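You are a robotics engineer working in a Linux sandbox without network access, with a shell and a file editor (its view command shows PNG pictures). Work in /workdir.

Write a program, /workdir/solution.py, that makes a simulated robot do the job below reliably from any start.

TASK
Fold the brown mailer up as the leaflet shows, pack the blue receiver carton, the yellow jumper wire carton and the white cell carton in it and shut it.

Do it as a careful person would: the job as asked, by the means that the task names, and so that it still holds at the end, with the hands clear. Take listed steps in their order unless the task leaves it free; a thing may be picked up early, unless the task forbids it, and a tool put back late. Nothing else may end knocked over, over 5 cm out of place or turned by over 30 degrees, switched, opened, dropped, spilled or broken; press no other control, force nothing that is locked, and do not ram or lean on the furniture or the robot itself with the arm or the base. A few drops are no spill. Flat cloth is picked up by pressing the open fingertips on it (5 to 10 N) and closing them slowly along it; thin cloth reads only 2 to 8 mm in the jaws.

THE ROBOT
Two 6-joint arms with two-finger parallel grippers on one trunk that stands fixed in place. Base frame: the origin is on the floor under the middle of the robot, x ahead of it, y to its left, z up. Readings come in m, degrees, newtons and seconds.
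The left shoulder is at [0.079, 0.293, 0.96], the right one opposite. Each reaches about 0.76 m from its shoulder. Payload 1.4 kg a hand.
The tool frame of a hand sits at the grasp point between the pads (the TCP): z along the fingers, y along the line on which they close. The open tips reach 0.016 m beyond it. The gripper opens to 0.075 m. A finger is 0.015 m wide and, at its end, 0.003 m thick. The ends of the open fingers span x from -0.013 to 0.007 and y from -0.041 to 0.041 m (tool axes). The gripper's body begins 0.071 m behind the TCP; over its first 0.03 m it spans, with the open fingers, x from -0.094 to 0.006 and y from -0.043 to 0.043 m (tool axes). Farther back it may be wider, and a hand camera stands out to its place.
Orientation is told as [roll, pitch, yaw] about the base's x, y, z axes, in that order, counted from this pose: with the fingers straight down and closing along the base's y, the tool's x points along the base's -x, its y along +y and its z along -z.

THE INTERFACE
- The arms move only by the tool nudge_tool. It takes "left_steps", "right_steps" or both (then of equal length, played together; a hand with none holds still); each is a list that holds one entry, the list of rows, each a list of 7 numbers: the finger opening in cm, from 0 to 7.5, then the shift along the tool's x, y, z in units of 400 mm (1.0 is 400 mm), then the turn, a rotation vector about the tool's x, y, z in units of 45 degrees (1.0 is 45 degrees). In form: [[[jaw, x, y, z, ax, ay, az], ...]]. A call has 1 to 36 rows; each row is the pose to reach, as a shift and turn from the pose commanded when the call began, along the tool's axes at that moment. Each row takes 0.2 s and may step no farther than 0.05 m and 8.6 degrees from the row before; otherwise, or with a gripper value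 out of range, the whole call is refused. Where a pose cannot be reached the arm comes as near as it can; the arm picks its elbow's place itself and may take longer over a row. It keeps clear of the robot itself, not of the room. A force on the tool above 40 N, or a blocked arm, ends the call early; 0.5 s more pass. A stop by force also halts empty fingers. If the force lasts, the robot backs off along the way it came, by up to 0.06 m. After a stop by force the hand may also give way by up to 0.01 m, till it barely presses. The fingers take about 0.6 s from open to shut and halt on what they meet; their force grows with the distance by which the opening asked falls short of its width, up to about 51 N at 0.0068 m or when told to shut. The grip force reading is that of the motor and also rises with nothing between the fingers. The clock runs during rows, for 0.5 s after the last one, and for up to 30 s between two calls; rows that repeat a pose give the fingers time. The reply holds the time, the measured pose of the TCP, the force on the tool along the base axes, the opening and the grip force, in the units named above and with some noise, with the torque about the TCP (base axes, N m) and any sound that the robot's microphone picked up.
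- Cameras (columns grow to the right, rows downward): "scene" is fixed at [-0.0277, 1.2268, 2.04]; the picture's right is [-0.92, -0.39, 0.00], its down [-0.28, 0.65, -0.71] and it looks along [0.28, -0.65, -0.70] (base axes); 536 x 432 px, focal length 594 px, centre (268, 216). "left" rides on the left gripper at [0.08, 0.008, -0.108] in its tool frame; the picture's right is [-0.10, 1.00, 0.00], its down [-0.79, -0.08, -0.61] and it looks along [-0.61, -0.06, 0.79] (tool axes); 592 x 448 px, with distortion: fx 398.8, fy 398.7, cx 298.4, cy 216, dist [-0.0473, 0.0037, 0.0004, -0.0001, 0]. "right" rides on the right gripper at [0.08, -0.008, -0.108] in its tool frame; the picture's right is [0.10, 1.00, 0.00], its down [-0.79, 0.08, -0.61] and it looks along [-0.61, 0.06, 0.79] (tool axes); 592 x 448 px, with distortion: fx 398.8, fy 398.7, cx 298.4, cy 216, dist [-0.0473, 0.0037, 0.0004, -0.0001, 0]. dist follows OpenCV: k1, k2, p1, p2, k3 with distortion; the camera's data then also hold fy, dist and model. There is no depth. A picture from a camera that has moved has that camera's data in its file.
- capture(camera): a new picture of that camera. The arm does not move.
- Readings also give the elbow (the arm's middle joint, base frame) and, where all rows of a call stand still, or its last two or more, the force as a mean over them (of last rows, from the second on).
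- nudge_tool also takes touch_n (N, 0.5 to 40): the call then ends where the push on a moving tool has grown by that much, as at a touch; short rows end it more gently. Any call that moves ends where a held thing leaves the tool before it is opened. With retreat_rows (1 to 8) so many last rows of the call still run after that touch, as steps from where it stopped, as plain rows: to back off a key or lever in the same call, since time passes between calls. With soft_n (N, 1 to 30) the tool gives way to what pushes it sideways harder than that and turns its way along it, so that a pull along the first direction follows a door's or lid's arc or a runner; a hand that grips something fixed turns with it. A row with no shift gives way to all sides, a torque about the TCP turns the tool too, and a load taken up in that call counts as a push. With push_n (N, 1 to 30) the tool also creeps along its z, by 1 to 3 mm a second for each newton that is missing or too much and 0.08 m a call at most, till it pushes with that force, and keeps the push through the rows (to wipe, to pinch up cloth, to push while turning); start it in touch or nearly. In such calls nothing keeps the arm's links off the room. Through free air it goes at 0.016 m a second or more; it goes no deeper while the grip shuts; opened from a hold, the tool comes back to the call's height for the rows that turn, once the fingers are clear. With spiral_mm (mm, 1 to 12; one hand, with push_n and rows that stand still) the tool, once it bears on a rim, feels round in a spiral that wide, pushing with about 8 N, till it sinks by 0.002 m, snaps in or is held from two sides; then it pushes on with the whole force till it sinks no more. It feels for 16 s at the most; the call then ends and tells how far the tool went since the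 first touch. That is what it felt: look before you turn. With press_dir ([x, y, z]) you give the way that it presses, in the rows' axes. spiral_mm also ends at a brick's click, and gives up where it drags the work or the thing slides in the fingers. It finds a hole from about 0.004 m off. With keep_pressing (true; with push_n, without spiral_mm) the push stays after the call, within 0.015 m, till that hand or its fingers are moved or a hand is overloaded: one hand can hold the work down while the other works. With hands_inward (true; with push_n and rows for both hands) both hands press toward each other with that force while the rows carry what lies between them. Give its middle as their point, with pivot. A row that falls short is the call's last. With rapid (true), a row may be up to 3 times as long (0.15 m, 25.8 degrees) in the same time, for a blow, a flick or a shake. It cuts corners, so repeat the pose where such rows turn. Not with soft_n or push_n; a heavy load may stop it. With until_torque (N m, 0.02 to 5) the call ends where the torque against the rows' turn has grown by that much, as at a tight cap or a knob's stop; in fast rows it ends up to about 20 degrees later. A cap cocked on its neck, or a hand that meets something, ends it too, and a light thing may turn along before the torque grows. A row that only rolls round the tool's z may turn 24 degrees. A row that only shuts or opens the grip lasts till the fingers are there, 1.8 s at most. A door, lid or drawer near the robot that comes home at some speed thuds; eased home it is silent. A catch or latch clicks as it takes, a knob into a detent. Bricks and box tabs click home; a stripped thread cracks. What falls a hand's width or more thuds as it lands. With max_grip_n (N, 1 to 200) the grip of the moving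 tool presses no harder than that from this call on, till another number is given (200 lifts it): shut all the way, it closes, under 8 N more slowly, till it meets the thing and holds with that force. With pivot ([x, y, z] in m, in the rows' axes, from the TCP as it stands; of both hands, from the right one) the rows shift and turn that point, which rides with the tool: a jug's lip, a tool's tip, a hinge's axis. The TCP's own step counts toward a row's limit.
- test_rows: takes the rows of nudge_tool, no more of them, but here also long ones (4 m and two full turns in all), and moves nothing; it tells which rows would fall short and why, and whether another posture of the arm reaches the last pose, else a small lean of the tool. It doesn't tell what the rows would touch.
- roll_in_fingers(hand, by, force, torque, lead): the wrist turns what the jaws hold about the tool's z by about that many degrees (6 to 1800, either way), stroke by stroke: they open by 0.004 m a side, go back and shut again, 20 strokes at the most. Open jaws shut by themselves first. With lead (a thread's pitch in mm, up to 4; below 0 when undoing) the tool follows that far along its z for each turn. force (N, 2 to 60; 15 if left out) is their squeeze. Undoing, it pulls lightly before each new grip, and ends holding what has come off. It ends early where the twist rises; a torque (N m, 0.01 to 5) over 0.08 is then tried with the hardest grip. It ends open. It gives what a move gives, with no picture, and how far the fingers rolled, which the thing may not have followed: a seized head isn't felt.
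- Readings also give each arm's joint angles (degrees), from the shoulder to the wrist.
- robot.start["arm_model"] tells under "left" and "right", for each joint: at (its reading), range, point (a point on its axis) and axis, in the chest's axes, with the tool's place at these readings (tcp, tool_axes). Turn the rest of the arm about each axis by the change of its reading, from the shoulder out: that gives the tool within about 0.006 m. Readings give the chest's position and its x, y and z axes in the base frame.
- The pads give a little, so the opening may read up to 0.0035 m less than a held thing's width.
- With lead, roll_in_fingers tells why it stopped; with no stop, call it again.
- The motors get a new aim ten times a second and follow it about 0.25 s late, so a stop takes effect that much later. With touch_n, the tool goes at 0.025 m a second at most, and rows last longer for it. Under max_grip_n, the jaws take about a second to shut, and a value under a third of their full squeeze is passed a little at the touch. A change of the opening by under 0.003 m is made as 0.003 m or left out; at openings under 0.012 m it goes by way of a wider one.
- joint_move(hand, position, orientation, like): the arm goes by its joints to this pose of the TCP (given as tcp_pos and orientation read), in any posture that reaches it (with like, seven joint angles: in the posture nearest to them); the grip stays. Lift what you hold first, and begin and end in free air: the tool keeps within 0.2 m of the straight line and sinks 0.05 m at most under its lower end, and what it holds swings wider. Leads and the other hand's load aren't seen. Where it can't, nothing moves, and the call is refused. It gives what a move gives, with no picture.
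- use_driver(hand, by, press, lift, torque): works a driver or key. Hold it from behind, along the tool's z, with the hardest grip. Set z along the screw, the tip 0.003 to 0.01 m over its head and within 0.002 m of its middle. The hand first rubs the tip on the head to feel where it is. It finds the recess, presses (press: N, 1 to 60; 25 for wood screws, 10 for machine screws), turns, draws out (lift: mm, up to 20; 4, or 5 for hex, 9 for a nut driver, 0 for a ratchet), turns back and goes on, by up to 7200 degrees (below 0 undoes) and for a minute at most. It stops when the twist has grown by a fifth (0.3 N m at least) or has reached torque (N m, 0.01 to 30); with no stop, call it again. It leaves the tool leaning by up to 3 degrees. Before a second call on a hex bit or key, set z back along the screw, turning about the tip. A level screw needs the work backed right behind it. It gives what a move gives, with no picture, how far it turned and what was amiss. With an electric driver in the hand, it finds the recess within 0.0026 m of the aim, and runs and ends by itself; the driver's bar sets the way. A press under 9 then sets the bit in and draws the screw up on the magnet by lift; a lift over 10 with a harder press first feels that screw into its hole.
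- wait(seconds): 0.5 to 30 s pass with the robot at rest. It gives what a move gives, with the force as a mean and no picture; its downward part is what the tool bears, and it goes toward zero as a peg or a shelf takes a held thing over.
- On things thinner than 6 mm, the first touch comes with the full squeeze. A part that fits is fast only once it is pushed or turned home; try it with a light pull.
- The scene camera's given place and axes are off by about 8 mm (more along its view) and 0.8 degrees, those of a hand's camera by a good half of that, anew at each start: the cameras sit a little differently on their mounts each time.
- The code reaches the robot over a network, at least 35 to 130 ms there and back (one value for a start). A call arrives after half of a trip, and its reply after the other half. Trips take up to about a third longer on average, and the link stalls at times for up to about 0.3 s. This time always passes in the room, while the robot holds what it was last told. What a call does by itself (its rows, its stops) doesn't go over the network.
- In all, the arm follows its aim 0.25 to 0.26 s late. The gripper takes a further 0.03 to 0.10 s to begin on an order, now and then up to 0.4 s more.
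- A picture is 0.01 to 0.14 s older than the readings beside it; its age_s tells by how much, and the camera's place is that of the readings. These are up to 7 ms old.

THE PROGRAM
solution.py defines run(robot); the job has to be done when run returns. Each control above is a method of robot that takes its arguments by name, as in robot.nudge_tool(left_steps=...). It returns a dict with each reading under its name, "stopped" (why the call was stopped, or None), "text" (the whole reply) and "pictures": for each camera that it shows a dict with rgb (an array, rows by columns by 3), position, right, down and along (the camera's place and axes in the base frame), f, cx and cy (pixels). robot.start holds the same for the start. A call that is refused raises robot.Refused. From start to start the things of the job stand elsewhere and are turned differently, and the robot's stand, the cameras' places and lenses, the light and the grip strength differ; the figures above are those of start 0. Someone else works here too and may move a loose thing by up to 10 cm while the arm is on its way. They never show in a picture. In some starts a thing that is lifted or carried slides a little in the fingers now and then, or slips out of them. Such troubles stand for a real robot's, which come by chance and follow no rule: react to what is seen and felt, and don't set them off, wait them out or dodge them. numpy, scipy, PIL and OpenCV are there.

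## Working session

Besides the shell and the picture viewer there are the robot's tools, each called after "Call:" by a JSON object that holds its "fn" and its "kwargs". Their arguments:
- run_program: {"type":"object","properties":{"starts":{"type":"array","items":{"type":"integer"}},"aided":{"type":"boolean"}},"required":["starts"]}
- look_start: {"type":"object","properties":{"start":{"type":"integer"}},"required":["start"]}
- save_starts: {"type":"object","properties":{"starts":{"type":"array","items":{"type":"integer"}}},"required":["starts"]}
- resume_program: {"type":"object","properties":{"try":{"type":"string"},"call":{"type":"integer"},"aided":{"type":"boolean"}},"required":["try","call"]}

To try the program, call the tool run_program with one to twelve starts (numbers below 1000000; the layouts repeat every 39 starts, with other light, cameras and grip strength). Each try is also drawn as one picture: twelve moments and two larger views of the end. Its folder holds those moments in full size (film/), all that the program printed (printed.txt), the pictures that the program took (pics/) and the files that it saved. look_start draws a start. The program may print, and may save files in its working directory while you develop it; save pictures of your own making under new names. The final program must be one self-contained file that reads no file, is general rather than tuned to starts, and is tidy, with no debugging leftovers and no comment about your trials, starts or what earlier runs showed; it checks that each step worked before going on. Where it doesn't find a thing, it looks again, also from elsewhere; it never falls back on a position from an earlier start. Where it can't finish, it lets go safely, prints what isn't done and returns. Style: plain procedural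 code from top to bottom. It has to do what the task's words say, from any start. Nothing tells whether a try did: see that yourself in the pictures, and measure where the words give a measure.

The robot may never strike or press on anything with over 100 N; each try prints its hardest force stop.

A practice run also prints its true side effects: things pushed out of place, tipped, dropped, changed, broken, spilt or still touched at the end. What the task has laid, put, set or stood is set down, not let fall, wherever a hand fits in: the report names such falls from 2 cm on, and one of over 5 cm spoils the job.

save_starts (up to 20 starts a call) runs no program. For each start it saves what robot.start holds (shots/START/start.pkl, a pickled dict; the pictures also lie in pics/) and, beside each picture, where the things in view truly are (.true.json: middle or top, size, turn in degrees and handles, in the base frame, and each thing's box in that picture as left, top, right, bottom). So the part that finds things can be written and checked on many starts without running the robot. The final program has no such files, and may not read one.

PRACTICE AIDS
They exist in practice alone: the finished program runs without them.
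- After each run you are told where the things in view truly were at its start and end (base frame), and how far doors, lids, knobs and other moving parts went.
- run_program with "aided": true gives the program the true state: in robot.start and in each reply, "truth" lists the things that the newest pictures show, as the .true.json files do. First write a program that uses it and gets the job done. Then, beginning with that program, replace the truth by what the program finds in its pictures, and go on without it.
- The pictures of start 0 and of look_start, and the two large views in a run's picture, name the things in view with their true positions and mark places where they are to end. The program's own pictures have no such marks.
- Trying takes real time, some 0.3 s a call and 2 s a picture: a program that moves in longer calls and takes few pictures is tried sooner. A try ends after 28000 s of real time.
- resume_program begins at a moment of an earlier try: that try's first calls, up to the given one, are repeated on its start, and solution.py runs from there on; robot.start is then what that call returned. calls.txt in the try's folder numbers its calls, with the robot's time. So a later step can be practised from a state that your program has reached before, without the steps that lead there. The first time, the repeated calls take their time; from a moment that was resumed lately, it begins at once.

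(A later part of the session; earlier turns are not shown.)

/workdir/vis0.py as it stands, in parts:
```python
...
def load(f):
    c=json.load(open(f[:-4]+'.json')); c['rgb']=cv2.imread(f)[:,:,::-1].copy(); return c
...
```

```bash
cd /workdir && cat src/b_vision.py src/c_calib.py dev.py shape.py build.py last.sh off.py roll.py e.py
```

```text
# ----------------------------------------------------------------- cameras

def take(name):
    """A picture with its lens and, for a hand's camera, the joint angles that go with it."""
    data = world["robot"].capture(camera=name)["pictures"][name]
    return view_of(name, data)


def view_of(name, data):
    axes = Rotation.from_matrix(np.array([data["right"], data["down"], data["along"]]).T).as_matrix()
    view = {"name": name, "rgb": np.asarray(data["rgb"]), "pose": frame(axes, data["position"]),
            "focal": np.array([data["f"], data.get("fy", data["f"])]),
            "centre": np.array([data["cx"], data["cy"]]) - 0.5,
            "lens": np.array(data.get("dist", np.zeros(5)), float)}
    if name in HANDS:
        arm = arms[name]
        view["q"] = inverse(name, view["pose"] @ np.linalg.inv(camera_mount(name)), read_joints(name))[0]
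        view["jaw"] = world["reply"][name + "_grip_width"]
        view["pose"] = forward(name, view["q"] + arm["offset"]) @ arm["mount"]
    elif "scene" in world:
        view["pose"] = world["scene"]
    view["free"] = free_pixels(view)
    return view


def project(view, points, pose=None):
    pose = view["pose"] if pose is None else pose
    local = (np.asarray(points) - pose[:3, 3]) @ pose[:3, :3]
    depth = np.maximum(local[..., 2], 1e-3)
    x, y = local[..., 0] / depth, local[..., 1] / depth
    square = np.minimum(x * x + y * y, 2.0)
    k1, k2, p1, p2, k3 = view["lens"]
    gain = 1 + square * (k1 + square * (k2 + square * k3))
    bent = np.stack([x * gain + 2 * p1 * x * y + p2 * (square + 2 * x * x),
                     y * gain + 2 * p2 * x * y + p1 * (square + 2 * y * y)], -1)
    return bent * view["focal"] + view["centre"]


def sample(image, pixels, outside=np.nan, order=1):
    return map_coordinates(image, [pixels[..., 1], pixels[..., 0]], order=order, cval=outside)


FINGER = np.array([(0.0065, 0.0, 0.0), (0.0065, 0.0025, 0.0), (-0.006, 0.0, 0.0), (-0.006, 0.0025, 0.0),
                   (0.0065, 0.0, -0.075), (0.0065, 0.027, -0.072), (-0.075, 0.0, -0.062), (-0.075, 0.027, -0.062)])


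def finger_corners(jaw):
    return [(FINGER + (0, jaw / 2, 0)) * (1, side, 1) for side in (-1, 1)]


def free_pixels(view):
    """Zero where the camera's own gripper may be in the picture."""
    free = np.ones(view["rgb"].shape[:2], np.uint8)
    if view["name"] in HANDS:
        arm = arms[view["name"]]
        body = [(x, y, -0.072) for x in (0.004, -0.09) for y in (-0.06, 0.06)] + [(0.004, y, -0.1) for y in (-0.06, 0.06)]
        for corners in finger_corners(view["jaw"]) + [np.array(body)]:
            pixels = project(view, corners, arm["mount"]).clip(-2000, 2000)
            cv2.fillConvexPoly(free, cv2.convexHull(pixels.round().astype(np.int32)), 0)
        width = 7 if arm.get("calibrated") else 41
        free = cv2.erode(free, cv2.getStructuringElement(cv2.MORPH_ELLIPSE, (width, width)))
    return free


def top_view(view, image, xs, ys, z, pose=np.eye(4)):
    """An image as seen on a level grid; NaN where the camera doesn't see the grid."""
    gx, gy = np.meshgrid(xs, ys)
    pixels = project(view, place(pose, np.stack([gx, gy, np.full_like(gx, z)], -1)))
    return np.where(sample(view["free"], pixels, 0, 0) > 0, sample(image, pixels), np.nan)


def warmth(view, blur=0.8):
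    """Log of red over blue: about 0.45 on card and 0 on the table."""
    rgb = cv2.GaussianBlur(view["rgb"].astype(np.float32), (0, 0), blur) + 4
    return np.log(rgb[..., 0] / rgb[..., 2])


def card_votes(view):
    """+1 where the picture has the card's colour, -1 on plain grey, 0 where it can't tell."""
    rgb = cv2.GaussianBlur(view["rgb"].astype(np.float32), (0, 0), 1.0) + 4
    warm, red = np.log(rgb[..., 0] / rgb[..., 2]), np.log(rgb[..., 0] / rgb[..., 1])
    lit = rgb[..., 1] > 0.45 * np.percentile(rgb[..., 1], 80)
    card = (warm > 0.2) & (warm < 0.7) & (red > 0) & (red < 0.27)
    return np.where(lit, np.where(card, 1.0, -1.0), 0.0).astype(np.float32)


# --------------------------------------------------------------- the blank
# Its frame: the middle of the base's underside, x to the right wall, y to the lid.

HALF_OUTLINE = np.array([
    (10, -116.6), (87.3, -116.6), (87.3, -114.8), (111, -113.5), (135.6, -100), (135.6, -61), (132, -58),
    (90, -58), (90, -55.5), (153.9, -55.5), (153.9, -52.3), (220.3, -48.3), (220.3, 48.3), (153.9, 52.3),
    (153.9, 55.5), (90, 55.5), (90, 58), (132, 58), (135.6, 61), (135.6, 100), (111, 113.5), (87.3, 114.8),
    (80, 118), (90, 120), (101, 125.5), (111, 133), (122, 146), (133, 164), (133, 196), (81, 215.5),
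    (81, 222), (76, 222), (76, 265), (71, 277), (60, 281.5), (0, 281.5)]) / 1000
OUTLINE = np.vstack([HALF_OUTLINE, HALF_OUTLINE[::-1] * (-1, 1)])
SLOT = np.array([(82, 17), (82, 39), (86.5, 39), (86.5, 17)]) / 1000


def outline_marks():
    """Points along the blank's cut edges and slots, with their outward directions."""
    edges = list(zip(HALF_OUTLINE, HALF_OUTLINE[1:]))
    for slot in (SLOT, SLOT[::-1] * (1, -1)):
        edges += list(zip(slot, np.roll(slot, -1, 0)))
    points, outward = [], []
    for a, b in edges:
        length = np.linalg.norm(b - a)
        if length < 0.008 or 0.055 < abs(a[1]) < 0.059 and a[1] == b[1]:
            continue
        for along in np.arange(0.003, length - 0.0029, 0.005):
            for side in (1, -1):
                points.append(np.r_[(a + (b - a) * along / length) * (side, 1), BOARD])
                outward.append(np.array([(b[1] - a[1]) * side, a[0] - b[0], 0]) / length)
    return np.array(points), np.array(outward)


def search_blank(views):
    """The flat blank's rough pose and how well it fits, by matching its shape to the card's colour."""
    cell = 0.005
    xs, ys = np.arange(-0.15, 1.0, cell), np.arange(-0.5, 0.8, cell)
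    votes = sum(np.nan_to_num(top_view(v, card_votes(v), xs, ys, TABLE + BOARD)) for v in views)
    votes = np.clip(votes, -1, 1).astype(np.float32)
    half, best = 64, (-1, None)
    for angle in np.radians(np.arange(0, 360, 3)):
        shape = np.zeros((2 * half + 1,) * 2, np.uint8)
        corners = OUTLINE @ turn(Z * angle)[:2, :2].T / cell + half
        cv2.fillPoly(shape, [(corners * 16).round().astype(np.int32)], 1, shift=4)
        rim = cv2.dilate(shape, np.ones((9, 9), np.uint8)) - shape
        pattern = (0.5 * shape / shape.sum() - 0.5 * rim / rim.sum()).astype(np.float32)
        _, score, _, (i, j) = cv2.minMaxLoc(cv2.matchTemplate(votes, pattern, cv2.TM_CCORR))
        if score > best[0]:
            best = (score, flat_frame(xs[i + half], ys[j + half], angle))
    return best[1], best[0]


def find_edges(view, image, points, outward, reach, least, pose=None):
    """Seeks a fall of the image across each mark; gives the marks found, their pixels and directions."""
    pixels = project(view, points, pose)
    along = project(view, points + np.cross(Z, outward) * 1e-3, pose) - pixels
    across = unit(along[:, ::-1] * (1, -1) + 1e-9)
    across *= np.sign(((project(view, points + outward * 1e-3, pose) - pixels) * across).sum(1))[:, None]
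    steps = np.arange(-reach - 1, reach + 1.01, 0.25)
    line = pixels[:, None] + steps[:, None] * across[:, None]
    profile = sample(image, line)
    fall = np.nan_to_num(profile[:, :-8] - profile[:, 8:]) * sample(view["free"], line[:, 4:-4], 0, 0)
    index = fall.argmax(1)
    found = (fall.max(1) > least) & (index > 0) & (index < fall.shape[1] - 1)
    found &= sample(view["free"], pixels, 0, 0) > 0
    return found, (pixels + steps[4:-4][index][:, None] * across)[found], across[found]


def nudged(pose, change):
    return frame(turn(change[:3]) @ pose[:3, :3], pose[:3, 3] + change[3:])


def fit_camera(view, blank, reaches=(30, 18, 10, 5, 3, 2)):
    """Fits the camera's pose to the blank's edges; keeps the edges found in the view."""
    rgb = cv2.GaussianBlur(view["rgb"].astype(np.float32), (0, 0), 0.8)
    image = rgb[..., 0] - rgb[..., 2]
    marks, outward = outline_marks()
    points, outward = place(blank, marks), outward @ blank[:3, :3].T
    pose = view["pose"]
    for reach in reaches:
        found, pixels, across = find_edges(view, image, points, outward, reach, 12, pose)
        if found.sum() < 30:
            return False

        def misses(change):
            now = nudged(pose, change)
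            prior = np.r_[turn_of(now[:3, :3] @ view["pose"][:3, :3].T) / 0.03, (now - view["pose"])[:3, 3] / 0.008]
            return np.r_[((project(view, points[found], now) - pixels) * across).sum(1), prior * reach / 4]

        fit = least_squares(misses, np.zeros(6), loss="cauchy", f_scale=max(0.5, reach / 4))
        pose = nudged(pose, fit.x)
    good = np.abs(fit.fun[:-6]) < 1.2
    view.update(fitted=pose, marks=marks[found][good], pixels=pixels[good], across=across[good])
    seen = sample(view["free"], project(view, points, pose), 0, 0).sum()
    return good.sum() > max(40, 0.55 * seen)


def fingertip_pixels(views):
    """Where the two open fingers end in a hand's pictures."""
    grey = np.percentile([view["rgb"].astype(np.float32).mean(2) for view in views], 70, axis=0)
    mount = camera_mount(views[0]["name"])
    tips = []
    for corners in finger_corners(views[0]["jaw"]):
        u, v = project(views[0], corners[0], mount).round().astype(int)
        patch = cv2.resize(grey[v - 35:v + 55, u - 45:u + 45], None, fx=4, fy=4, interpolation=cv2.INTER_CUBIC)
        dark = patch < (np.percentile(patch[240:], 10) + np.median(patch[:80])) / 2
        _, labels, stats, _ = cv2.connectedComponentsWithStats(dark.astype(np.uint8))
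        rows, columns = np.nonzero(labels == 1 + stats[1:, cv2.CC_STAT_AREA].argmax())
        end = np.argsort(rows, kind="stable")[:600]
        tips.append((np.array([columns[end].mean(), rows[end].mean()]) + 0.5) / 4 - 0.5 + (u - 45, v - 35))
    return np.array(tips)
# ------------------------------------------------------------- calibration

def park_pose(hand):
    side = SIDE[hand]
    return tool((0.25, -0.36 * side, 0.93), yaw=15 * side)


def go(hand, *poses, speed=0.2, jaw=None, rest=0):
    return move({hand: list(poses)}, speed, jaw, rest)


def looking_pose(hand, target, distance, yaw, pitch, roll=0.0):
    """A pose from which the hand's camera has the target in the clear part of its picture."""
    camera = tool((0, 0, 0), yaw, pitch, roll) @ arms[hand]["mount"]
    sight = camera[:3, :3] @ unit([0, -0.2, 1])
    return tool(target - distance * sight - camera[:3, 3], yaw, pitch, roll)


def bearing(hand, point):
    base = arms[hand]["point"][0]
    return np.degrees(np.arctan2(point[1] - base[1], point[0] - base[0]))


def survey(hand, blank):
    """Pictures of the flat blank from varied postures."""
    arm = arms[hand]
    target = place(blank, (0, 0.03, BOARD))
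    views = []
    for yaw, pitch, roll, distance in ((0, 5, 0, 0.36), (-55, 0, 15, 0.26), (-25, -15, -15, 0.30),
                                       (10, 20, 0, 0.24), (30, -10, 15, 0.32), (65, 5, -10, 0.26)):
        for share in (1.0, 0.7, 0.4, 0.0):
            pose = looking_pose(hand, target, distance, bearing(hand, target) + share * yaw,
                                share * pitch - 12 * (1 - share), share * roll)
            if pose[2, 3] > TABLE + 0.04 and reachable(hand, [pose]):
                before = arm["q"]
                go(hand, pose, speed=0.2, jaw=0.075, rest=3)
                arm["lags"].append((np.sign(arm["lead"]) * (np.abs(arm["lead"]) > 0.9 * arm["friction"]),
                                    inverse(hand, arm["sent"], arm["q"])[0] - read_joints(hand)))
                view = take(hand)
                if fit_camera(view, blank):
                    views.append(view)
                break
    return views


def learn_friction(hand):
    """Friction and sag of each joint, from how far it stayed behind its commands."""
    arm = arms[hand]
    ways, lags = np.array(arm["lags"]).transpose(1, 2, 0)
    for joint, (way, lag) in enumerate(zip(ways, lags)):
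        terms = np.vstack([np.c_[way, np.ones(len(way))][way != 0], np.eye(2)])
        values = np.r_[lag[way != 0], arm["friction"][joint], arm["sag"][joint]]
        arm["friction"][joint], arm["sag"][joint] = np.linalg.lstsq(terms, values, rcond=None)[0]


def calibrate(views, blank):
    """Finds the joints' zero errors, the cameras' mounts and the blank's pose from pictures of it."""
    hands = [hand for hand in HANDS if any(view["name"] == hand for view in views)]
    own = {hand: [view for view in views if view["name"] == hand] for hand in hands}
    tips = {hand: fingertip_pixels(own[hand]) for hand in hands}
    tip_marks = np.array([(0.0047, side * (0.0375 + 0.0012), 0) for side in (-1, 1)])
    middle = np.array([0, 0.03, BOARD])

    def unpack(values):
        parts = dict(zip(hands, values[3:].reshape(-1, 12)))
        moved = flat_frame(blank[0, 3] + values[0], blank[1, 3] + values[1], heading(blank) + values[2])
        return moved, {hand: (part[:6], nudged(camera_mount(hand), part[6:]), part) for hand, part in parts.items()}

    def misses(values):
        moved, parts = unpack(values)
        result = []
        for hand, (offset, mount, part) in parts.items():
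            result += [part[:6] / 0.025, part[6:9] / 0.006, part[9:] / 0.003,
                       (project(own[hand][0], tip_marks, mount) - tips[hand]).ravel() / 0.5]
            for view in own[hand]:
                error = np.linalg.inv(moved) @ forward(hand, view["q"] + offset) @ mount @ view["sees"]
                result += [(place(error, middle) - middle) / 0.0008, turn_of(error[:3, :3]) / 0.005]
        return np.concatenate(result)

    for view in views:
        view.setdefault("sees", np.linalg.inv(view["fitted"]) @ blank)
    fit = least_squares(misses, np.zeros(3 + 12 * len(hands)), loss="soft_l1", f_scale=2.0, x_scale=0.01)
    moved, parts = unpack(fit.x)
    for hand, (offset, mount, _) in parts.items():
        arm = arms[hand]
        arm["q"] = arm["q"] - arm["offset"] + offset
        arm.update(offset=offset, mount=mount, calibrated=True, goal=forward(hand, arm["q"]))
    world["calibration"] = np.sqrt(np.mean(fit.fun ** 2))
    return moved
# ---- development helpers (not part of the final program)
import pickle,os,sys,time as _time,traceback
np.set_printoptions(precision=4,suppress=True,linewidth=200)
_LOG=open('log.txt','a')
def log(*a): print(*a,file=_LOG,flush=True)
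class Proxy:
    def __init__(s,robot,n=0): s.r=robot;s.n=n;s.start=robot.start;s.Refused=robot.Refused;s.truth={}
    def __getattr__(s,name):
        f=getattr(s.r,name)
        def call(**k):
            s.n+=1; r=f(**k)
            for t in r.get('truth') or []: s.truth[t['name']]=dict(t,n=s.n)
            x=[l for l in r['text'].split('\n') if not l.startswith(('time_s','left_','right_','chest','taken','left joints allow','right joints allow'))]
            if (x or r.get('stopped')) and name!='test_rows': log('  !',s.n,r.get('stopped') or '',' / '.join(x)[:300])
            return r
        return call
def checkpoint(name):
    n=world['robot'].n
    pickle.dump((n,{k:v for k,v in world.items() if k!='robot'},arms),open(f'ck_{name}.pkl','wb')); log('CK',name,n)
def restore(robot,run,name):
    import glob
    n,w,a=pickle.load(open(glob.glob(f'/workdir/runs/{run:03d}_*/ck_{name}.pkl')[0],'rb'))
    world.update(w);arms.update(a);world['robot']=Proxy(robot,n)
_SN=[0]
def snap(tag,*cams):
    out=[]
    for c in cams or ('scene',):
        v=take(c);_SN[0]+=1;out.append(v)
        cv2.imwrite(f's{_SN[0]:03d}_{tag}_{c[0]}.png',v['rgb'][:,:,::-1]); pickle.dump(v,open(f's{_SN[0]:03d}.pkl','wb'))
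    log(tag,angles()); return out
def angles():
    T=world['robot'].truth; n=world['robot'].n
    s=' '.join(''.join(w[0] for w in k.split()[2:])+('d' if k.endswith('lid') else '')+('g' if k.endswith('wing') else '')+'=%.0f'%t['now'] for k,t in sorted(T.items()) if 'now' in t and t['n']>n-4 and abs(t['now'])>0.6)
    m=T.get('brown mailer')
    return s+(f" | {m['centre']} {m['yaw']} t{m['tilt']}" if m else '')
def where(hand,B=None):
    p=true_pose(hand); g=arms[hand]['goal']
    if B is not None: p=np.linalg.inv(B)@p; g=np.linalg.inv(B)@g
    return f"{hand[0]} at {np.round(p[:3,3]*1000,1)} goal {np.round(g[:3,3]*1000,1)} dq {np.round(np.degrees(inverse(hand,arms[hand]['sent'],arms[hand]['q'])[0]-read_joints(hand)),1)} F {world['reply'][hand+'_contact_force']}"
def test(paths):
    to_tcp=frame(origin=-TIP);steps={}
    for hand,poses in paths.items():
        back=np.linalg.inv(arms[hand]['sent']@to_tcp);rows=[]
        for pose in poses:
            q=inverse(hand,pose,arms[hand]['q'])[0]; step=back@forward(hand,q-arms[hand]['offset'])@to_tcp
            rows.append(np.r_[100*arms[hand]['jaw'],step[:3,3]/0.4,turn_of(step[:3,:3])/np.radians(45)].tolist())
        steps[hand+'_steps']=[rows]
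    return world['robot'].test_rows(**steps)['text']
def low(hand,pose,jaw): return (place(pose,grippts(hand,jaw))[:,2].min()-TABLE)*1000
_move=move
def move(paths,speed=0.15,jaw=None,rest=0,**o):
    for hand,poses in paths.items():
        j=jaw.get(hand) if isinstance(jaw,dict) else jaw; j=arms[hand]['jaw'] if j is None else j
        for k,p in enumerate(poses):
            p=p[0] if isinstance(p,tuple) else p
            z=low(hand,p,max(j,arms[hand]['jaw']) if k==0 else j)
            if z<-2.5: log(f'  ?? {hand} stop {k} is {z:.0f} mm under the table')
    ok=_move(paths,speed,jaw,rest,**o)
    c=clearance(read_joints('left')+arms['left']['offset'],arms['left']['jaw'],read_joints('right')+arms['right']['offset'],arms['right']['jaw'])
    if c[0]<0.008: log(f'  ?? arms {c[0]*1000:.0f} mm apart {c[1]} {c[2]}')
    if not ok and not o: raise Unfinished('stopped')
    return ok
def mark(tag,hand=None,cams=None):
    if hand: log('   ',where(hand,world.get('bench')))
    snap(tag,*(cams or ('scene',)))
def true_box():
    m=world['robot'].truth['brown mailer']; T=flat_frame(*m['centre'][:2],np.radians(m['yaw']))
    return world['corr']@T
def trace(hand,force,lag):
    B=np.linalg.inv(world['bench']); log(f'    f={force:.1f} lag={lag*1000:.1f}',np.round((B@true_pose(hand))[:3,3]*1000),np.round((B@arms[hand]['goal'])[:3,3]*1000))
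# offline shape model of the arms (needs the library's names)
from scipy.spatial import cKDTree
PROF=np.array([(0,-5,2),(13,-16,4),(25,-27,6),(35,-36,9.5),(50,-50,16),(60,-63,21),(66,-78,24),(71,-94,26),(88,-94,26)])/1000
def boxpts(lo,hi,s=0.008):
    g=[np.linspace(a,b,max(2,int(np.ceil((b-a)/s))+1)) for a,b in zip(lo,hi)]
    P=np.stack(np.meshgrid(*g,indexing='ij'),-1).reshape(-1,3)
    return P[((P==lo)|(P==hi)).any(1)]
def cylpts(c,axis,r,a,b,s=0.01):
    axis=unit(axis);u=unit(np.cross(axis,X if abs(axis[0])<0.9 else Y));v=np.cross(axis,u);out=[]
    for t in np.linspace(a,b,max(2,int(abs(b-a)/s)+1)):
        for rr in ([r] if a<t<b else np.linspace(r,0.003,3)):
            w=np.linspace(0,2*np.pi,max(4,int(2*np.pi*rr/s)),endpoint=False); out.append(c+t*axis+rr*(np.outer(np.cos(w),u)+np.outer(np.sin(w),v)))
    return np.vstack(out)
def fingerpts(s=0.004):
    out=[]
    for h in np.arange(0,0.0881,s):
        xb=np.interp(h,PROF[:,0],PROF[:,1]);t=np.interp(h,PROF[:,0],PROF[:,2])
        for x in np.linspace(xb,0.0065,int((0.0065-xb)/(s*1.5))+2):
            for y in (np.linspace(0,t,int(t/s)+2) if x in(xb,0.0065) else (0,t)): out.append((x,y,-h))
    return np.array(out)
FP=fingerpts()
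BODY=np.vstack([boxpts((-0.094,-0.043,-0.107),(0.008,0.043,-0.083)),cylpts(np.array([-0.044,0,0]),Z,0.029,-0.205,-0.107),boxpts((-0.092,-0.015,-0.13),(-0.072,0.015,-0.107))])
def campts(hand): 
    y=-0.008*SIDE[hand]; return np.vstack([boxpts((-0.016,y-0.004,-0.143),(0.08,y+0.004,-0.135)),boxpts((0.072,y-0.014,-0.152),(0.104,y+0.014,-0.12))])
def grippts(hand,jaw,parts=False):
    d={'f-':(FP+(0,jaw/2,0))*(1,-1,1),'f+':FP+(0,jaw/2,0),'body':BODY,'cam':campts(hand)}
    return d if parts else np.vstack(list(d.values()))
def chain(hand,q):
    arm=arms[hand];axes,origin=np.eye(3),np.zeros(3);P=[];L=[]
    for i in range(6):
        p,l=arm['point'][i],arm['axis'][i];P.append(axes@p+origin);L.append(axes@l)
        axes=axes@turn(l*(q[i]-arm['at'][i]));origin=P[-1]-axes@p
    return np.array(P),np.array(L),frame(axes,origin)@arm['home']
def armpts(hand,q,jaw):
    P,L,T=chain(hand,q); d={k:place(T,v) for k,v in grippts(hand,jaw,True).items()}
    w5=place(T,(-0.044,0,-0.185))
    d['m5']=cylpts(w5,P[4]-w5,0.033,0.03,0.10); d['m4']=cylpts(P[3],L[3],0.032,-0.036,0.036)
    up=np.cross(L[2],unit(P[3]-P[2]))
    d['fore']=cylpts(P[3],P[2]-P[3],0.034,0.0,np.linalg.norm(P[3]-P[2]),0.015)
    d['upper']=cylpts(P[1],P[2]-P[1],0.036,0.0,np.linalg.norm(P[2]-P[1])+0.03,0.02)
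    return d
def clearance(ql,jl,qr,jr):
    A=armpts('left',ql,jl);Bq=armpts('right',qr,jr)
    la=np.concatenate([[k]*len(v) for k,v in A.items()]);lb=np.concatenate([[k]*len(v) for k,v in Bq.items()])
    d,i=cKDTree(np.vstack(list(Bq.values()))).query(np.vstack(list(A.values())),distance_upper_bound=0.12);k=d.argmin()
    return (d[k],la[k],lb[i[k]]) if d[k]<1 else (0.12,'','')
def ik(hand,pose):
    b=np.radians(bearing(hand,pose[:3,3])); best=None
    for q6 in (0,1.5,-1.5):
        q,m=inverse(hand,pose,np.array([b,0.6,1.6,0.9,1.57,q6]))
        if m<1e-4: return q
    return None
def panel_dist(P,box,angles):
    out={}
    for name,T in panel_poses(box,angles).items():
        if name is None: continue
        L=(P-T[:3,3])@T[:3,:3]; C=PANELS[name][3]; a=C; b=np.roll(C,-1,0); d=b-a
        t=np.clip(((L[:,None,:2]-a)*d).sum(-1)/((d*d).sum(-1)+1e-12),0,1); e=np.linalg.norm(L[:,None,:2]-a-t[...,None]*d,axis=-1).min(1)
        cross=((a[:,1]>L[:,None,1])!=(b[:,1]>L[:,None,1]))&(L[:,None,0]<a[:,0]+(L[:,None,1]-a[:,1])*d[:,0]/(d[:,1]+1e-12))
        e=np.where(cross.sum(1)%2==1,0,e); h=np.abs(L[:,2]-0.0015)-0.0015
        D=np.where(e>0,np.hypot(e,np.maximum(h,0)),h); out[name]=(D.min(),D.argmin())
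    return out
def near(hand,pose,jaw,box,angles,within=0.012,other=None):
    q=ik(hand,pose)
    if q is None: return 'UNREACHABLE'
    d=armpts(hand,q,jaw); d.pop('upper'); P=np.vstack(list(d.values())); lab=np.concatenate([[k]*len(v) for k,v in d.items()]); Lp=place(np.linalg.inv(pose),P)
    s=' '.join(f"{n}:{v*1000:.0f}({lab[i]}{-Lp[i,2]*1000:.0f})" for n,(v,i) in panel_dist(P,box,angles).items() if v<within)
    if P[:,2].min()<TABLE+within: s+=f' table:{(P[:,2].min()-TABLE)*1000:.0f}({lab[P[:,2].argmin()]})'
    lo=P[P[:,2]<0.9]
    if len(lo) and lo[:,0].min()<0.19: s+=f' shelf x={lo[:,0].min():.3f}'
    m=np.degrees(np.minimum(q-arms[hand]['range'][:,0],arms[hand]['range'][:,1]-q))
    if m.min()<12: s+=f' J{m.argmin()+1} margin {m.min():.0f}'
    if other is not None:
        oh='left' if hand=='right' else 'right'; qo=ik(oh,other)
        c=clearance(q,jaw,qo,0) if hand=='left' else clearance(qo,0,q,jaw)
        if c[0]<0.05: s+=f' ARMS {c[0]*1000:.0f} {c[1]}/{c[2]}'
    return s
import sys,glob
def lib(): return '\n\n'.join(open(f).read() for f in sorted(glob.glob('/workdir/src/*.py')))
if __name__=='__main__':
    files=sys.argv[1:] or ['shape.py','dev.py','e.py']
    open('/workdir/solution.py','w').write(lib()+''.join('\n\n'+open('/workdir/'+f).read() for f in files))
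#!/bin/bash
# usage: last.sh [cols scale [glob]]
d=$(ls -d /workdir/runs/* | tail -1); echo $d; cat $d/log.txt | cut -c1-${W:-220} | tail -${N:-70}; tail -8 $d/printed.txt | cut -c1-200
[ -n "$1" ] && python3 /workdir/mont.py $1 $2 $(ls $d/${3:-s*.png})
import build,types
exec(build.lib())
from truth import truth,start
np.set_printoptions(precision=2,suppress=True,linewidth=200)
def begin(s):
    d=start(s); world.clear(); arms.clear(); set_up(types.SimpleNamespace(start=d)); return {n:view_of(n,d['pictures'][n]) for n in d['pictures']}
import pickle,re
exec(open('/workdir/shape.py').read())
def ck(run,name):
    import glob
    n,w,a=pickle.load(open(glob.glob(f'/workdir/runs/{run:03d}_*/ck_{name}.pkl')[0],'rb')); world.update(w); arms.update(a)
def roll_stage(hand,bench,outer,rolled,lean,jaw=None,d=0.042):
    e=lambda a:np.array([np.cos(np.radians(a)),np.sin(np.radians(a))])
    s=outer+rolled
    u,z=np.array([0.0909,0.0015])+0.063*e(outer)+0.0067*e(outer+min(rolled,90))+d*e(s)+0.0025*e(s-90)
    if jaw is None: jaw=0.0935-u-0.001
    return hand_at(hand,bench,(0,u,z),lean,-25,0,(0,-jaw/2-0.001,0)),across(hand,bench,s),jaw
def get_under(hand, bench, ahead, edge, jaw, first, grip, load):
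    def at(out, up, lean=first, pitch=0.0, yaw=-8.0):
        return hand_at(hand, bench, (ahead, edge + out, up), lean, pitch, yaw, (-0.005, jaw / 2, 0))
    go(hand, at(0.010, 0.06), jaw=jaw, rest=2)
    go(hand, at(0.010, 0.01), rest=2)
    settle(hand)
    go(hand, at(0.008, 0.001), (at(0.006, 0), push(hand, bench, 0, 4)), speed=0.03, rest=1)
    go(hand, (at(0, 0), push(hand, bench, 4, 4)), (at(0, 0), push(hand, bench, grip, 4)),
       (at(0, 0), push(hand, bench, grip, 0)), speed=0.03, rest=1)
    mark("touch", hand)
    force = push(hand, bench, grip, -load)
    go(hand, (at(-0.002, 0.008), force), speed=0.02, rest=1)
    mark("up", hand)
    go(hand, (at(-0.003, 0.016), force), speed=0.02, rest=1)
    mark("up", hand)
    go(hand, (at(-0.003, 0.016, first, -30), force),speed=0.03,rest=1); mark("pitch", hand)
    go(hand, (at(-0.003, 0.016, 25, -30, 0), force),(at(-0.003, 0.016, 40, -30, 0), force),speed=0.03,rest=1); mark("lean", hand)
    go(hand, (at(-0.014, 0.016, 50, -15, 0),push(hand,bench,1,-load)), speed=0.03, rest=1)
    mark("under", hand,('scene',hand))
def run(robot):
    restore(robot,31,'held'); bench=world['bench']
    go('left',(arms['left']['goal'],-21*Z),rest=2)
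    get_under('right',bench,-0.03,0.1166,0.022,18,9,3); checkpoint('under')
```

```bash
cd /workdir && ls runs; for r in 026 028 029 033 034 035 036; do echo "=== $r"; awk '/^def run|^def ear_at|^def fold_ear|^def slide|^SPOTS|^RUN/{p=1} p' runs/${r}_start2/solution.py | tail -n 90 | head -120; done 2>&1 | head -420
```

```text
003_start2
004_start2
005_start2
006_start2
007_start2
008_start2
009_start2
010_start2
011_start2
012_start2
013_start2
014_start2
015_start2
016_start2
017_start2
018_start2
019_start2
020_start2
021_start2
022_start2
023_start2
024_start2
025_start2
026_start2
027_start2
028_start2
029_start2
030_start2
031_start2
032_start2
033_start2
034_start2
035_start2
036_start2
037_start2
=== 026
SPOTS=np.array([(x*s,y,0) for s in (1,-1) for x,y in ((0.11,-0.083),(0.125,0),(0.11,0.083),(0.105,0.175))])
def stroke(box,target,press=9):
    mid=blend(box,target,0.5); P=place(mid,SPOTS); best=None
    for i in range(8):
        for j in range(8):
            d=P[i]-P[j]
            if d[1]>0.2:
                cost=abs(np.arctan2(d[0],d[1]))+3*max(P[i][0],P[j][0])
                if best is None or cost<best[0]: best=(cost,i,j)
    pts={'left':SPOTS[best[1]],'right':SPOTS[best[2]]}; log(pts)
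    def at(h,b,z): return hand_at(h,flat_frame(*place(b,pts[h])[:2],0),(0,0,z),20,-15)
    move({h:[at(h,box,0.07)] for h in HANDS},jaw=0.0,rest=2); move({h:[at(h,box,0.015)] for h in HANDS},rest=1)
    move({h:[at(h,box,0.004),(at(h,box,0.003),-press*Z)] for h in HANDS},speed=0.04,rest=2)
    for h in HANDS: log(where(h))
    path=[blend(box,target,s) for s in np.linspace(0,1,17)]
    move({h:[(at(h,b,0.003),-press*Z+0.55*press*unit(at(h,b,0)[:3,3]-at(h,a,0)[:3,3])) for a,b in zip(path,path[1:])] for h in HANDS},speed=0.08,rest=2)
    for h in HANDS: log(where(h))
    move({h:[(at(h,target,0.003),-2*Z),at(h,target,0.02),at(h,target,0.07)] for h in HANDS},speed=0.08)
    snap('stroke','scene'); M=true_box(); log('  true',M[:2,3],np.degrees(heading(M)))
def run(robot):
    restore(robot,7,'cal'); B=world['box']; world['corr']=B@np.linalg.inv(flat_frame(0.432,0.118,np.radians(-93)))
    stroke(B,flat_frame(0.41,0.15,np.radians(-45))); stroke(true_box(),flat_frame(0.41,0.14,0))
    checkpoint('A')
=== 028
def run(robot):
    restore(robot,26,'A'); snap('A'); synchronise('left')
    bench=world['bench']=bench_of(true_box()); log(bench)
    go('left',hand_at('left',bench,(0,0.29,0.08),5))
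    hold_down('right',bench,(0,0.035),52,-10)
    mark('hold','right')
    get_under('left',bench,0,0.2815); checkpoint('under')
    raise_panel('left',bench,0,0.054,0.213,90)
=== 029
def run(robot):
    restore(robot,28,'under'); bench=world['bench']
    raise_panel('left',bench,0,0.054,0.213,115)
    go('left',hand_at('left',bench,(0,0.27,0.09),65,-10),jaw=0.0)
    overfold('left',bench,0,0.054,45,25); checkpoint('back')
=== 033
def run(robot):
    restore(robot,29,'back'); bench=world['bench']
    let_go('right',0.05)
    def R(a,r=0.048): return hand_at('right', bench, on_arc(0.054, r, a, 0.03), np.clip(115 - a, 50, 62), -10)
    go('right',hand_at('right',bench,(0.03,0.16,0.05),62,-10))
    def L(a,r=0.195): return hand_at('left', bench, on_arc(0.054, r, a, 0,-0.004), 0, -10)
    go('left',hand_at('left',bench,(0.0,0.16,0.27),10,-10),L(96,0.26),L(96))
    go('left',*[L(a) for a in np.linspace(96,52,10)],speed=0.08,rest=2)
    mark('tilt','left',('scene','right'))
    go('right',hand_at('right',bench,(0.03,0.13,0.012),62,-10),hand_at('right',bench,(0.03,0.102,0.005),62,-10),rest=1); settle('right')
    go('left',*[L(a) for a in np.linspace(52,100,10)],speed=0.08,rest=2)
    mark('untilt','right',('scene','right'))
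    hold_down('left',bench,(-0.02,0.012),0,-10)
    mark('hold','right',('scene','right')); checkpoint('under')
    for part in (np.linspace(10,40,4),np.linspace(40,90,6),np.linspace(90,146,8)):
        go('right',*[(R(a),normal('right',bench,a,3)) for a in part],speed=0.06,rest=2)
        mark('up','right',('scene','left'))
    world["robot"].wait(seconds=25)
    go('right',*[R(a) for a in np.linspace(146,66,8)],R(66)@frame(origin=(0,0,-0.05)),speed=0.06,rest=2)
    mark('set','right'); checkpoint('front')
=== 034
def run(robot):
    restore(robot,33,'under'); bench=world['bench']
    def R(a,r=0.05): return hand_at('right', bench, on_arc(0.054, r, a, 0.03), np.clip(115 - a, 50, 62), -10)
    f=4
    for part in (np.arange(15,60,10),np.arange(65,110,10),np.arange(115,146,10)):
        f=swing('right',R,lambda a:normal('right',bench,a),part,f)
        mark('up','right',('scene','left'))
    world["robot"].wait(seconds=25)
    go('right',*[R(a) for a in np.linspace(140,66,8)],R(66)@frame(origin=(0,0,-0.05)),speed=0.06,rest=2)
    mark('set','right'); checkpoint('front')
=== 035
def ear_at(hand,bench,end,a,r=0.037):
    c,s=np.cos(np.radians(a)),np.sin(np.radians(a))
    proud=0.0035+0.005*abs(c)
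    pt=(end*(0.054-r*s+proud*c),0.0873+r*c+proud*s,0.033 if end>0 else 0.036)
    if end>0: return hand_at(hand,bench,pt,np.interp(a,(0,90),(58,52)),np.interp(a,(0,50,130),(-5,-15,-40)))
    return hand_at(hand,bench,pt,25,np.interp(a,(0,90,140),(-30,-20,-12)))
def fold_ear(hand,bench,end):
    at=lambda a,r=0.037:ear_at(hand,bench,end,a,r)
    way=lambda a:bench[:3,:3]@mirror(hand)@(-end*np.cos(np.radians(a)),-np.sin(np.radians(a)),0)
    first=at(-35,0.045)
    go(hand,first@frame(origin=(0,0,-0.07)),jaw=0.0); go(hand,first,at(-10),speed=0.08)
    f=swing(hand,at,way,np.arange(5,60,15),1.5,5); mark('ear',hand,('scene',hand))
    f=swing(hand,at,way,np.arange(65,156,15),f,5); mark('ear',hand,('scene',hand))
    world['robot'].wait(seconds=20)
    go(hand,*[at(a) for a in np.linspace(140,65,6)],at(65)@frame(origin=(0,0,-0.07)),speed=0.08)
    mark('set',hand,('scene',hand))
def run(robot):
    restore(robot,34,'front'); snap('x'); box=true_box()
    let_go('left',0.11); go('right',tool((0.36,-0.16,0.86),0,-10,30))
    carry('left',box,flat_frame(0.42,0.15,-np.pi/2)); checkpoint('turned')
    bench=world['bench']=bench_of(true_box())
    go('left',hand_at('left',bench,(-0.05,0.12,0.13),10,-25,-40),hand_at('left',bench,(-0.05,0.22,0.10),40,-15),hand_at('left',bench,(0.08,0.22,0.08),58,-5),jaw=0.0)
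    hold_down('right',bench,(-0.012,0.03),12,-20,0.10); checkpoint('held')
    fold_ear('left',bench,1)
    go('left',hand_at('left',bench,(-0.06,0.17,0.12),30,-30))
    fold_ear('left',bench,-1); checkpoint('ears')
=== 036
def run(robot):
    restore(robot,35,'ears'); snap('x'); bench=world['bench']=bench_of(true_box()); hand='left'
    go(hand,hand_at(hand,bench,(0,0.2,0.10),5))
    get_under(hand,bench,0,0.2203,0.04)
    def at(angle, out=0.0): return hand_at(hand, bench, on_arc(0.0909, 0.116 + out, angle, 0, 0.0015), 48, -20, 0, (0, 0.02, 0))
    go(hand,*[(at(a),1.5*across(hand,bench,a)) for a in np.linspace(10,92,12)],speed=0.08,rest=2); mark('raised',hand,('scene','right'))
    go(hand,*[at(a) for a in np.linspace(92,35,6)],at(35,0.04),speed=0.1); mark('let',hand,('scene','right'))
    first=roll_stage(hand,bench,30,0,55,0)[0]
    go(hand,first@frame(origin=(0,0,-0.04)),jaw=0.0,rest=3); go(hand,first,speed=0.08); checkpoint('roll')
    S=lambda *a:roll_stage(hand,bench,*a)
    f=swing(hand,[S(45,0,55,0),S(60,0,48,0),S(75,0,40,0),S(90,0,35,0)],1,6); mark('90',hand,('scene','right'))
    f=swing(hand,[S(90,15,30,0.015),S(90,30,25,0.02),S(90,45,20,0.025),S(90,60,18,0.03)],f,6); mark('r60',hand,('scene','right'))
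    let_go('right',0.04); go('right',hand_at('right',bench,(-0.03,0.12,0.14),25,-10))
    f=swing(hand,[S(90,75,10,0.04),S(90,90,0),S(90,105,0),S(90,120,0)],f,6); mark('r120',hand,('scene','right','left'))
    f=swing(hand,[S(90,135,0),S(90,150,0),S(90,165,0)],f,6); mark('r165',hand,('scene','right','left'))
    move({hand:[S(90,180,0)[0]]},jaw=0.0,rest=4,max_grip_n=200); log(world['reply']['left_grip_width']); mark('pinch',hand,('scene','right','left'))
    go(hand,S(90,180,0)[0],jaw=0.04,rest=3); go(hand,shifted(S(90,180,0)[0],0.09*Z)); mark('free',hand,('scene','right','left'))
```

View /workdir/start0/pics/000_scene.png

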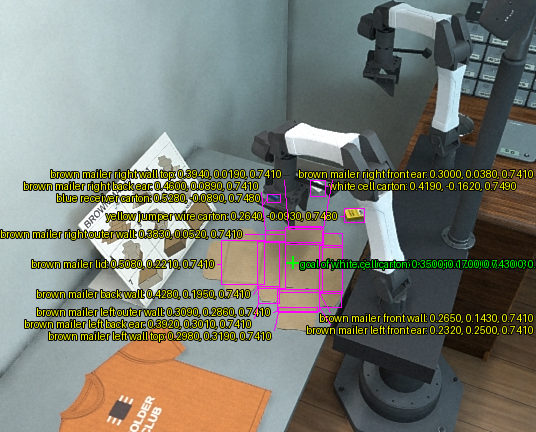

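```bash
cd /workdir && cat runs/036_start2/log.txt | cut -c1-200 | tail -50; ls runs/036_start2; python3 mont.py 3 0.75 $(ls runs/036_start2/s*_{r120,r165,pinch,free}_{s,r,l}.png | sort); sed -n '/^def carry/,/^def ear_at/p' runs/035_start2/solution.py; cat mont.py; cat shots/2/pics/*scene*.true.json | python3 -c "
import json,sys
d=json.load(sys.stdin)
for t in (d if isinstance(d,list) else d.get('things',d)): print(t)
" | cut -c1-330 | head -30
```

```text
x bw=64 fw=67 lbe=84 lfe=98 rbe=-1 rfe=-1 | [0.435, 0.141, 0.741] -95.0 t0
    l at [ -8.2 198.2   6.4] goal [ -7.7 201.4   2.9] dq [ 1.6 -0.4  1.4 -0.6 -5.3  1.6] F [4.8, 6.5, 0.5]
touch bw=64 fw=67 lbe=84 lfe=98 rbe=-1 rfe=-1 | [0.435, 0.141, 0.741] -95.0 t0
    l at [ -9.4 197.4  16.3] goal [ -7.7 200.4  18.9] dq [ 1.6 -1.7 -1.3  3.1 -5.3  1.6] F [-0.8, 5.3, -4.8]
up bw=64 fw=67 lbe=84 lfe=98 liw=1 low=3 lwt=2 rbe=-1 rfe=-1 | [0.435, 0.141, 0.741] -95.0 t0
    l at [  1.3 197.1  31.2] goal [ -4.8 192.5  30.5] dq [ 0.2  1.8 -1.   2.7 -1.5 -1.1] F [-6.9, -5.3, 1.8]
under bw=64 fw=67 lbe=84 lfe=98 liw=3 low=6 lwt=3 rbe=-1 rfe=-1 | [0.435, 0.141, 0.741] -95.0 t0
    l at [  0.4  72.8 132.3] goal [  0.   75.  132.3] dq [ 0.5 -2.2  1.2 -1.   0.9  1. ] F [5.9, 4.2, -0.8]
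raised bw=64 fw=67 lbe=88 lfe=98 liw=6 low=87 lwt=7 rbe=-1 rfe=-1 | [0.434, 0.141, 0.741] -95.0 t0
    l at [  5.8 209.3 107.9] goal [  0.  206.2 104.6] dq [-0.2  2.  -1.2  2.7  1.2 -1.4] F [-5.7, -6.0, 0.0]
let bw=64 fw=67 lbe=84 lfe=98 liw=1 low=42 lwt=1 rbe=-1 rfe=-1 | [0.434, 0.141, 0.741] -95.0 t0
CK roll 200
    f=1.0 lag=-3.9 [ -1. 170.  81.] [  0. 172.  78.]
    f=0.5 lag=-1.9 [ -0. 149.  99.] [  0. 150.  96.]
    f=0.2 lag=0.7 [  0. 124. 109.] [  0. 123. 108.]
    f=0.3 lag=1.2 [  1.  95. 115.] [ -0.  94. 113.]
    l at [  1.4  95.5 114.5] goal [ -0.   94.2 112.6] dq [ 0.4 -1.9  1.7 -2.1  0.8  1.1] F [5.4, 3.7, -1.2]
90 bw=64 fw=67 lbe=87 lfe=98 liw=3 low=86 lwt=4 rbe=-1 rfe=-1 | [0.434, 0.141, 0.741] -95.0 t0
    f=0.5 lag=1.2 [  1.  89. 111.] [ -0.  88. 108.]
    f=0.7 lag=1.6 [  2.  79. 106.] [  0.  79. 103.]
    f=1.1 lag=2.9 [  2.  70. 101.] [ 0. 71. 96.]
    f=1.7 lag=1.3 [ 2. 62. 90.] [ 0. 65. 86.]
    l at [ 1.7 61.7 89.6] goal [ 0.  65.2 86.1] dq [ 0.3  2.   1.4 -0.8  1.3  0.4] F [-0.3, 0.4, 5.6]
r60 bw=64 fw=67 lbe=110 lfe=116 liw=14 low=99 lwt=31 rbe=-1 rfe=-1 | [0.434, 0.141, 0.741] -95.0 t0
    f=2.0 lag=-1.2 [ 2. 58. 77.] [-0. 65. 76.]
    f=1.7 lag=2.8 [ 2. 61. 70.] [-0. 68. 67.]
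    f=2.4 lag=2.4 [ 2. 66. 58.] [ 0. 69. 56.]
    f=2.9 lag=-2.8 [-1. 70. 42.] [ 0. 71. 46.]
    l at [-1.5 69.7 41.9] goal [ 0.  70.5 45.7] dq [-0.6  1.4  1.3  0.2  1.7 -1.3] F [0.4, -1.5, 4.1]
r120 bw=64 fw=67 lbe=90 lfe=91 liw=74 low=89 lwt=56 rfe=-1 | [0.433, 0.138, 0.741] -94.0 t0
    f=2.4 lag=-0.1 [-1. 73. 36.] [-0. 74. 37.]
    f=2.4 lag=3.3 [-0. 77. 34.] [-0. 78. 29.]
    f=2.8 lag=4.0 [ 4. 81. 33.] [ 0. 83. 25.]
    l at [ 3.7 80.9 33.4] goal [ 0.  82.7 24.6] dq [-0.8  2.8  1.8 -1.7  2.4 -1.7] F [-0.9, -2.5, 12.0]
r165 bw=64 fw=67 lbe=89 lfe=89 liw=106 low=89 lwt=44 rfe=-1 | [0.437, 0.141, 0.741] -96.0 t0
0.0207
    l at [ 5.  82.4 33.5] goal [ 0.  88.1 22.5] dq [-0.3  2.7  1.8 -2.7  0.2 -1.6] F [-1.0, 0.0, 14.4]
pinch bw=64 fw=67 lbe=90 lfe=89 liw=115 low=90 lwt=44 rfe=-1 | [0.437, 0.141, 0.741] -96.0 t0
    l at [ 10.4  81.8 121.3] goal [  0.   88.1 112.5] dq [-0.2 -0.8 -1.3  3.5  0.6 -0.4] F [-0.6, -0.9, -3.3]
free bw=65 fw=68 lbe=84 lfe=86 liw=64 low=56 lwt=32 rfe=-1 | [0.43, 0.133, 0.741] -96.0 t0
calls.txt
ck_roll.pkl
film
film.png
log.txt
pics
printed.txt
s001.pkl
s001_x_s.png
s002.pkl
s002_touch_s.png
s003.pkl
s003_up_s.png
s004.pkl
s004_under_s.png
s005.pkl
s005_raised_s.png
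s006.pkl
s006_raised_r.png
s007.pkl
s007_let_s.png
s008.pkl
s008_let_r.png
s009.pkl
s009_90_s.png
s010.pkl
s010_90_r.png
s011.pkl
s011_r60_s.png
s012.pkl
s012_r60_r.png
s013.pkl
s013_r120_s.png
s014.pkl
s014_r120_r.png
s015.pkl
s015_r120_l.png
s016.pkl
s016_r165_s.png
s017.pkl
s017_r165_r.png
s018.pkl
s018_r165_l.png
s019.pkl
s019_pinch_s.png
s020.pkl
s020_pinch_r.png
s021.pkl
s021_pinch_l.png
s022.pkl
s022_free_s.png
s023.pkl
s023_free_r.png
s024.pkl
s024_free_l.png
solution.py
def carry(hand,box,target):
    bench=bench_of(box)
    grip=np.linalg.inv(box)@tool(place(box,(-0.022,-0.055,0.036)),np.degrees(heading(box)),-10)
    go(hand,shifted(box@grip,0.07*Z),jaw=0.036,rest=2); go(hand,box@grip,speed=0.08); settle(hand)
    move({hand:[box@grip]},jaw=0.0,rest=5,max_grip_n=20); log('grip',world['reply'][hand+'_grip_width'],world['reply'][hand+'_grip_force'])
    grip=np.linalg.inv(box)@true_pose(hand)
    go(hand,*[shifted(blend(box,target,s)@grip,0.006*Z) for s in np.linspace(0,1,10)],speed=0.06,rest=1)
    mark('turned',hand)
    go(hand,target@grip,speed=0.03); settle(hand); M=true_pose(hand)@np.linalg.inv(grip); log('  hand says',M[:2,3],np.degrees(heading(M)))
    go(hand,target@grip,jaw=0.036,rest=4); go(hand,shifted(target@grip,0.09*Z))
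    mark('free',hand); M=true_box(); log('  true',M[:2,3],np.degrees(heading(M)))
def ear_at(hand,bench,end,a,r=0.037):
import sys,glob
from PIL import Image,ImageDraw
def mont(files,out,cols=4,sc=0.75,rot=False):
    ims=[Image.open(f).convert('RGB') for f in files]
    w=int(max(i.width for i in ims)*sc);h=int(max(i.height for i in ims)*sc)
    rows=(len(ims)+cols-1)//cols
    W=Image.new('RGB',(w*min(cols,len(ims)),h*rows))
    for k,(i,f) in enumerate(zip(ims,files)):
        i=i.resize((int(i.width*sc),int(i.height*sc)),Image.LANCZOS)
        ImageDraw.Draw(i).text((3,3),f.split('/')[-1][:-4],fill=(255,255,0))
        W.paste(i,((k%cols)*w,(k//cols)*h))
    W.save(out)
if __name__=='__main__':
    mont(sys.argv[3:],'/workdir/v/a.png',int(sys.argv[1]),float(sys.argv[2]))
{'name': 'brown mailer', 'centre': [0.432, 0.118, 0.741], 'size': [0.181, 0.108, 0.003], 'yaw': -93.0, 'tilt': 0, 'foot_top_z': [0.74, 0.743], 'box': [196, 243, 278, 307]}
{'name': 'blue receiver carton', 'centre': [0.301, -0.089, 0.748], 'size': [0.042, 0.062, 0.017], 'yaw': 82.0, 'tilt': 0, 'foot_top_z': [0.74, 0.757], 'box': [310, 219, 341, 241]}
{'name': 'brown mailer inside', 'top': [0.436, 0.118, 0.743], 'size': [0.137, 0.081], 'yaw': -93.0}
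{'name': 'yellow jumper wire carton', 'centre': [0.376, -0.183, 0.748], 'size': [0.038, 0.07, 0.016], 'yaw': 23.0, 'tilt': 0, 'foot_top_z': [0.74, 0.756], 'box': [299, 193, 316, 213]}
{'name': 'white cell carton', 'centre': [0.542, -0.108, 0.749], 'size': [0.036, 0.05, 0.018], 'yaw': 130.0, 'tilt': 0, 'foot_top_z': [0.74, 0.758], 'box': [222, 197, 245, 213]}
{'name': 'brown mailer front wall', 'centre': [0.347, 0.122, 0.741], 'moves': 'turns', 'axis': [0.05, 1.0, 0.0], 'pivot': [0.378, 0.121, 0.741], 'now': 0.0, 'shut_open': [90.0, 0.0], 'box': [244, 255, 305, 315]}
{'name': 'brown mailer right inner wall', 'centre': [0.423, -0.073, 0.741], 'handles': [[0.421, -0.097, 0.741]], 'moves': 'turns', 'axis': [-1.0, 0.05, 0.0], 'pivot': [0.424, -0.042, 0.741], 'now': 0.0, 'shut_open': [90.0, 0.0], 'box': [249, 213, 298, 237]}
{'name': 'brown mailer left front ear', 'centre': [0.354, 0.233, 0.741], 'handles': [[0.359, 0.251, 0.741]], 'moves': 'turns', 'axis': [1.0, -0.05, 0.0], 'pivot': [0.351, 0.21, 0.741], 'now': -0.0, 'shut_open': [90.0, 0.0], 'box': [235, 306, 272, 330]}
{'name': 'brown mailer right front ear', 'centre': [0.343, 0.011, 0.741], 'handles': [[0.346, -0.007, 0.741]], 'moves': 'turns', 'axis': [-1.0, 0.05, 0.0], 'pivot': [0.342, 0.035, 0.741], 'now': -0.0, 'shut_open': [90.0, 0.0], 'box': [280, 244, 307, 262]}
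{'name': 'brown mailer right wall top', 'centre': [0.424, -0.039, 0.741], 'moves': 'turns', 'axis': [-1.0, 0.05, 0.0], 'pivot': [0.424, -0.036, 0.741], 'now': 0.0, 'shut_open': [90.0, 0.0], 'box': [248, 227, 289, 239]}
{'name': 'brown mailer left outer wall', 'centre': [0.438, 0.24, 0.741], 'moves': 'turns', 'axis': [1.0, -0.05, 0.0], 'pivot': [0.437, 0.209, 0.741], 'now': -0.0, 'shut_open': [90.0, 0.0], 'box': [179, 292, 243, 329]}
{'name': 'brown mailer right outer wall', 'centre': [0.426, -0.004, 0.741], 'moves': 'turns', 'axis': [-1.0, 0.05, 0.0], 'pivot': [0.428, 0.027, 0.741], 'now': -0.0, 'shut_open': [90.0, 0.0], 'box': [235, 227, 290, 255]}
{'name': 'brown mailer left wall top', 'centre': [0.44, 0.275, 0.741], 'moves': 'turns', 'axis': [1.0, -0.05, 0.0], 'pivot': [0.44, 0.272, 0.741], 'now': 0.0, 'shut_open': [90.0, 0.0], 'box': [180, 312, 227, 329]}
{'name': 'brown mailer back wall', 'centre': [0.518, 0.114, 0.741], 'moves': 'turns', 'axis': [-0.05, -1.0, 0.0], 'pivot': [0.486, 0.115, 0.741], 'now': -0.0, 'shut_open': [90.0, 0.0], 'box': [170, 237, 234, 291]}
{'name': 'brown mailer left inner wall', 'centre': [0.442, 0.309, 0.741], 'handles': [[0.443, 0.333, 0.741]], 'moves': 'turns', 'axis': [1.0, -0.05, 0.0], 'pivot': [0.44, 0.278, 0.741], 'now': 0.0, 'shut_open': [90.0, 0.0], 'box': [164, 314, 226, 352]}
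{'name': 'brown mailer right back ear', 'centre': [0.511, 0.003, 0.741], 'handles': [[0.506, -0.015, 0.741]], 'moves': 'turns', 'axis': [-1.0, 0.05, 0.0], 'pivot': [0.514, 0.026, 0.741], 'now': 0.0, 'shut_open': [90.0, 0.0], 'box': [211, 227, 242, 243]}
```

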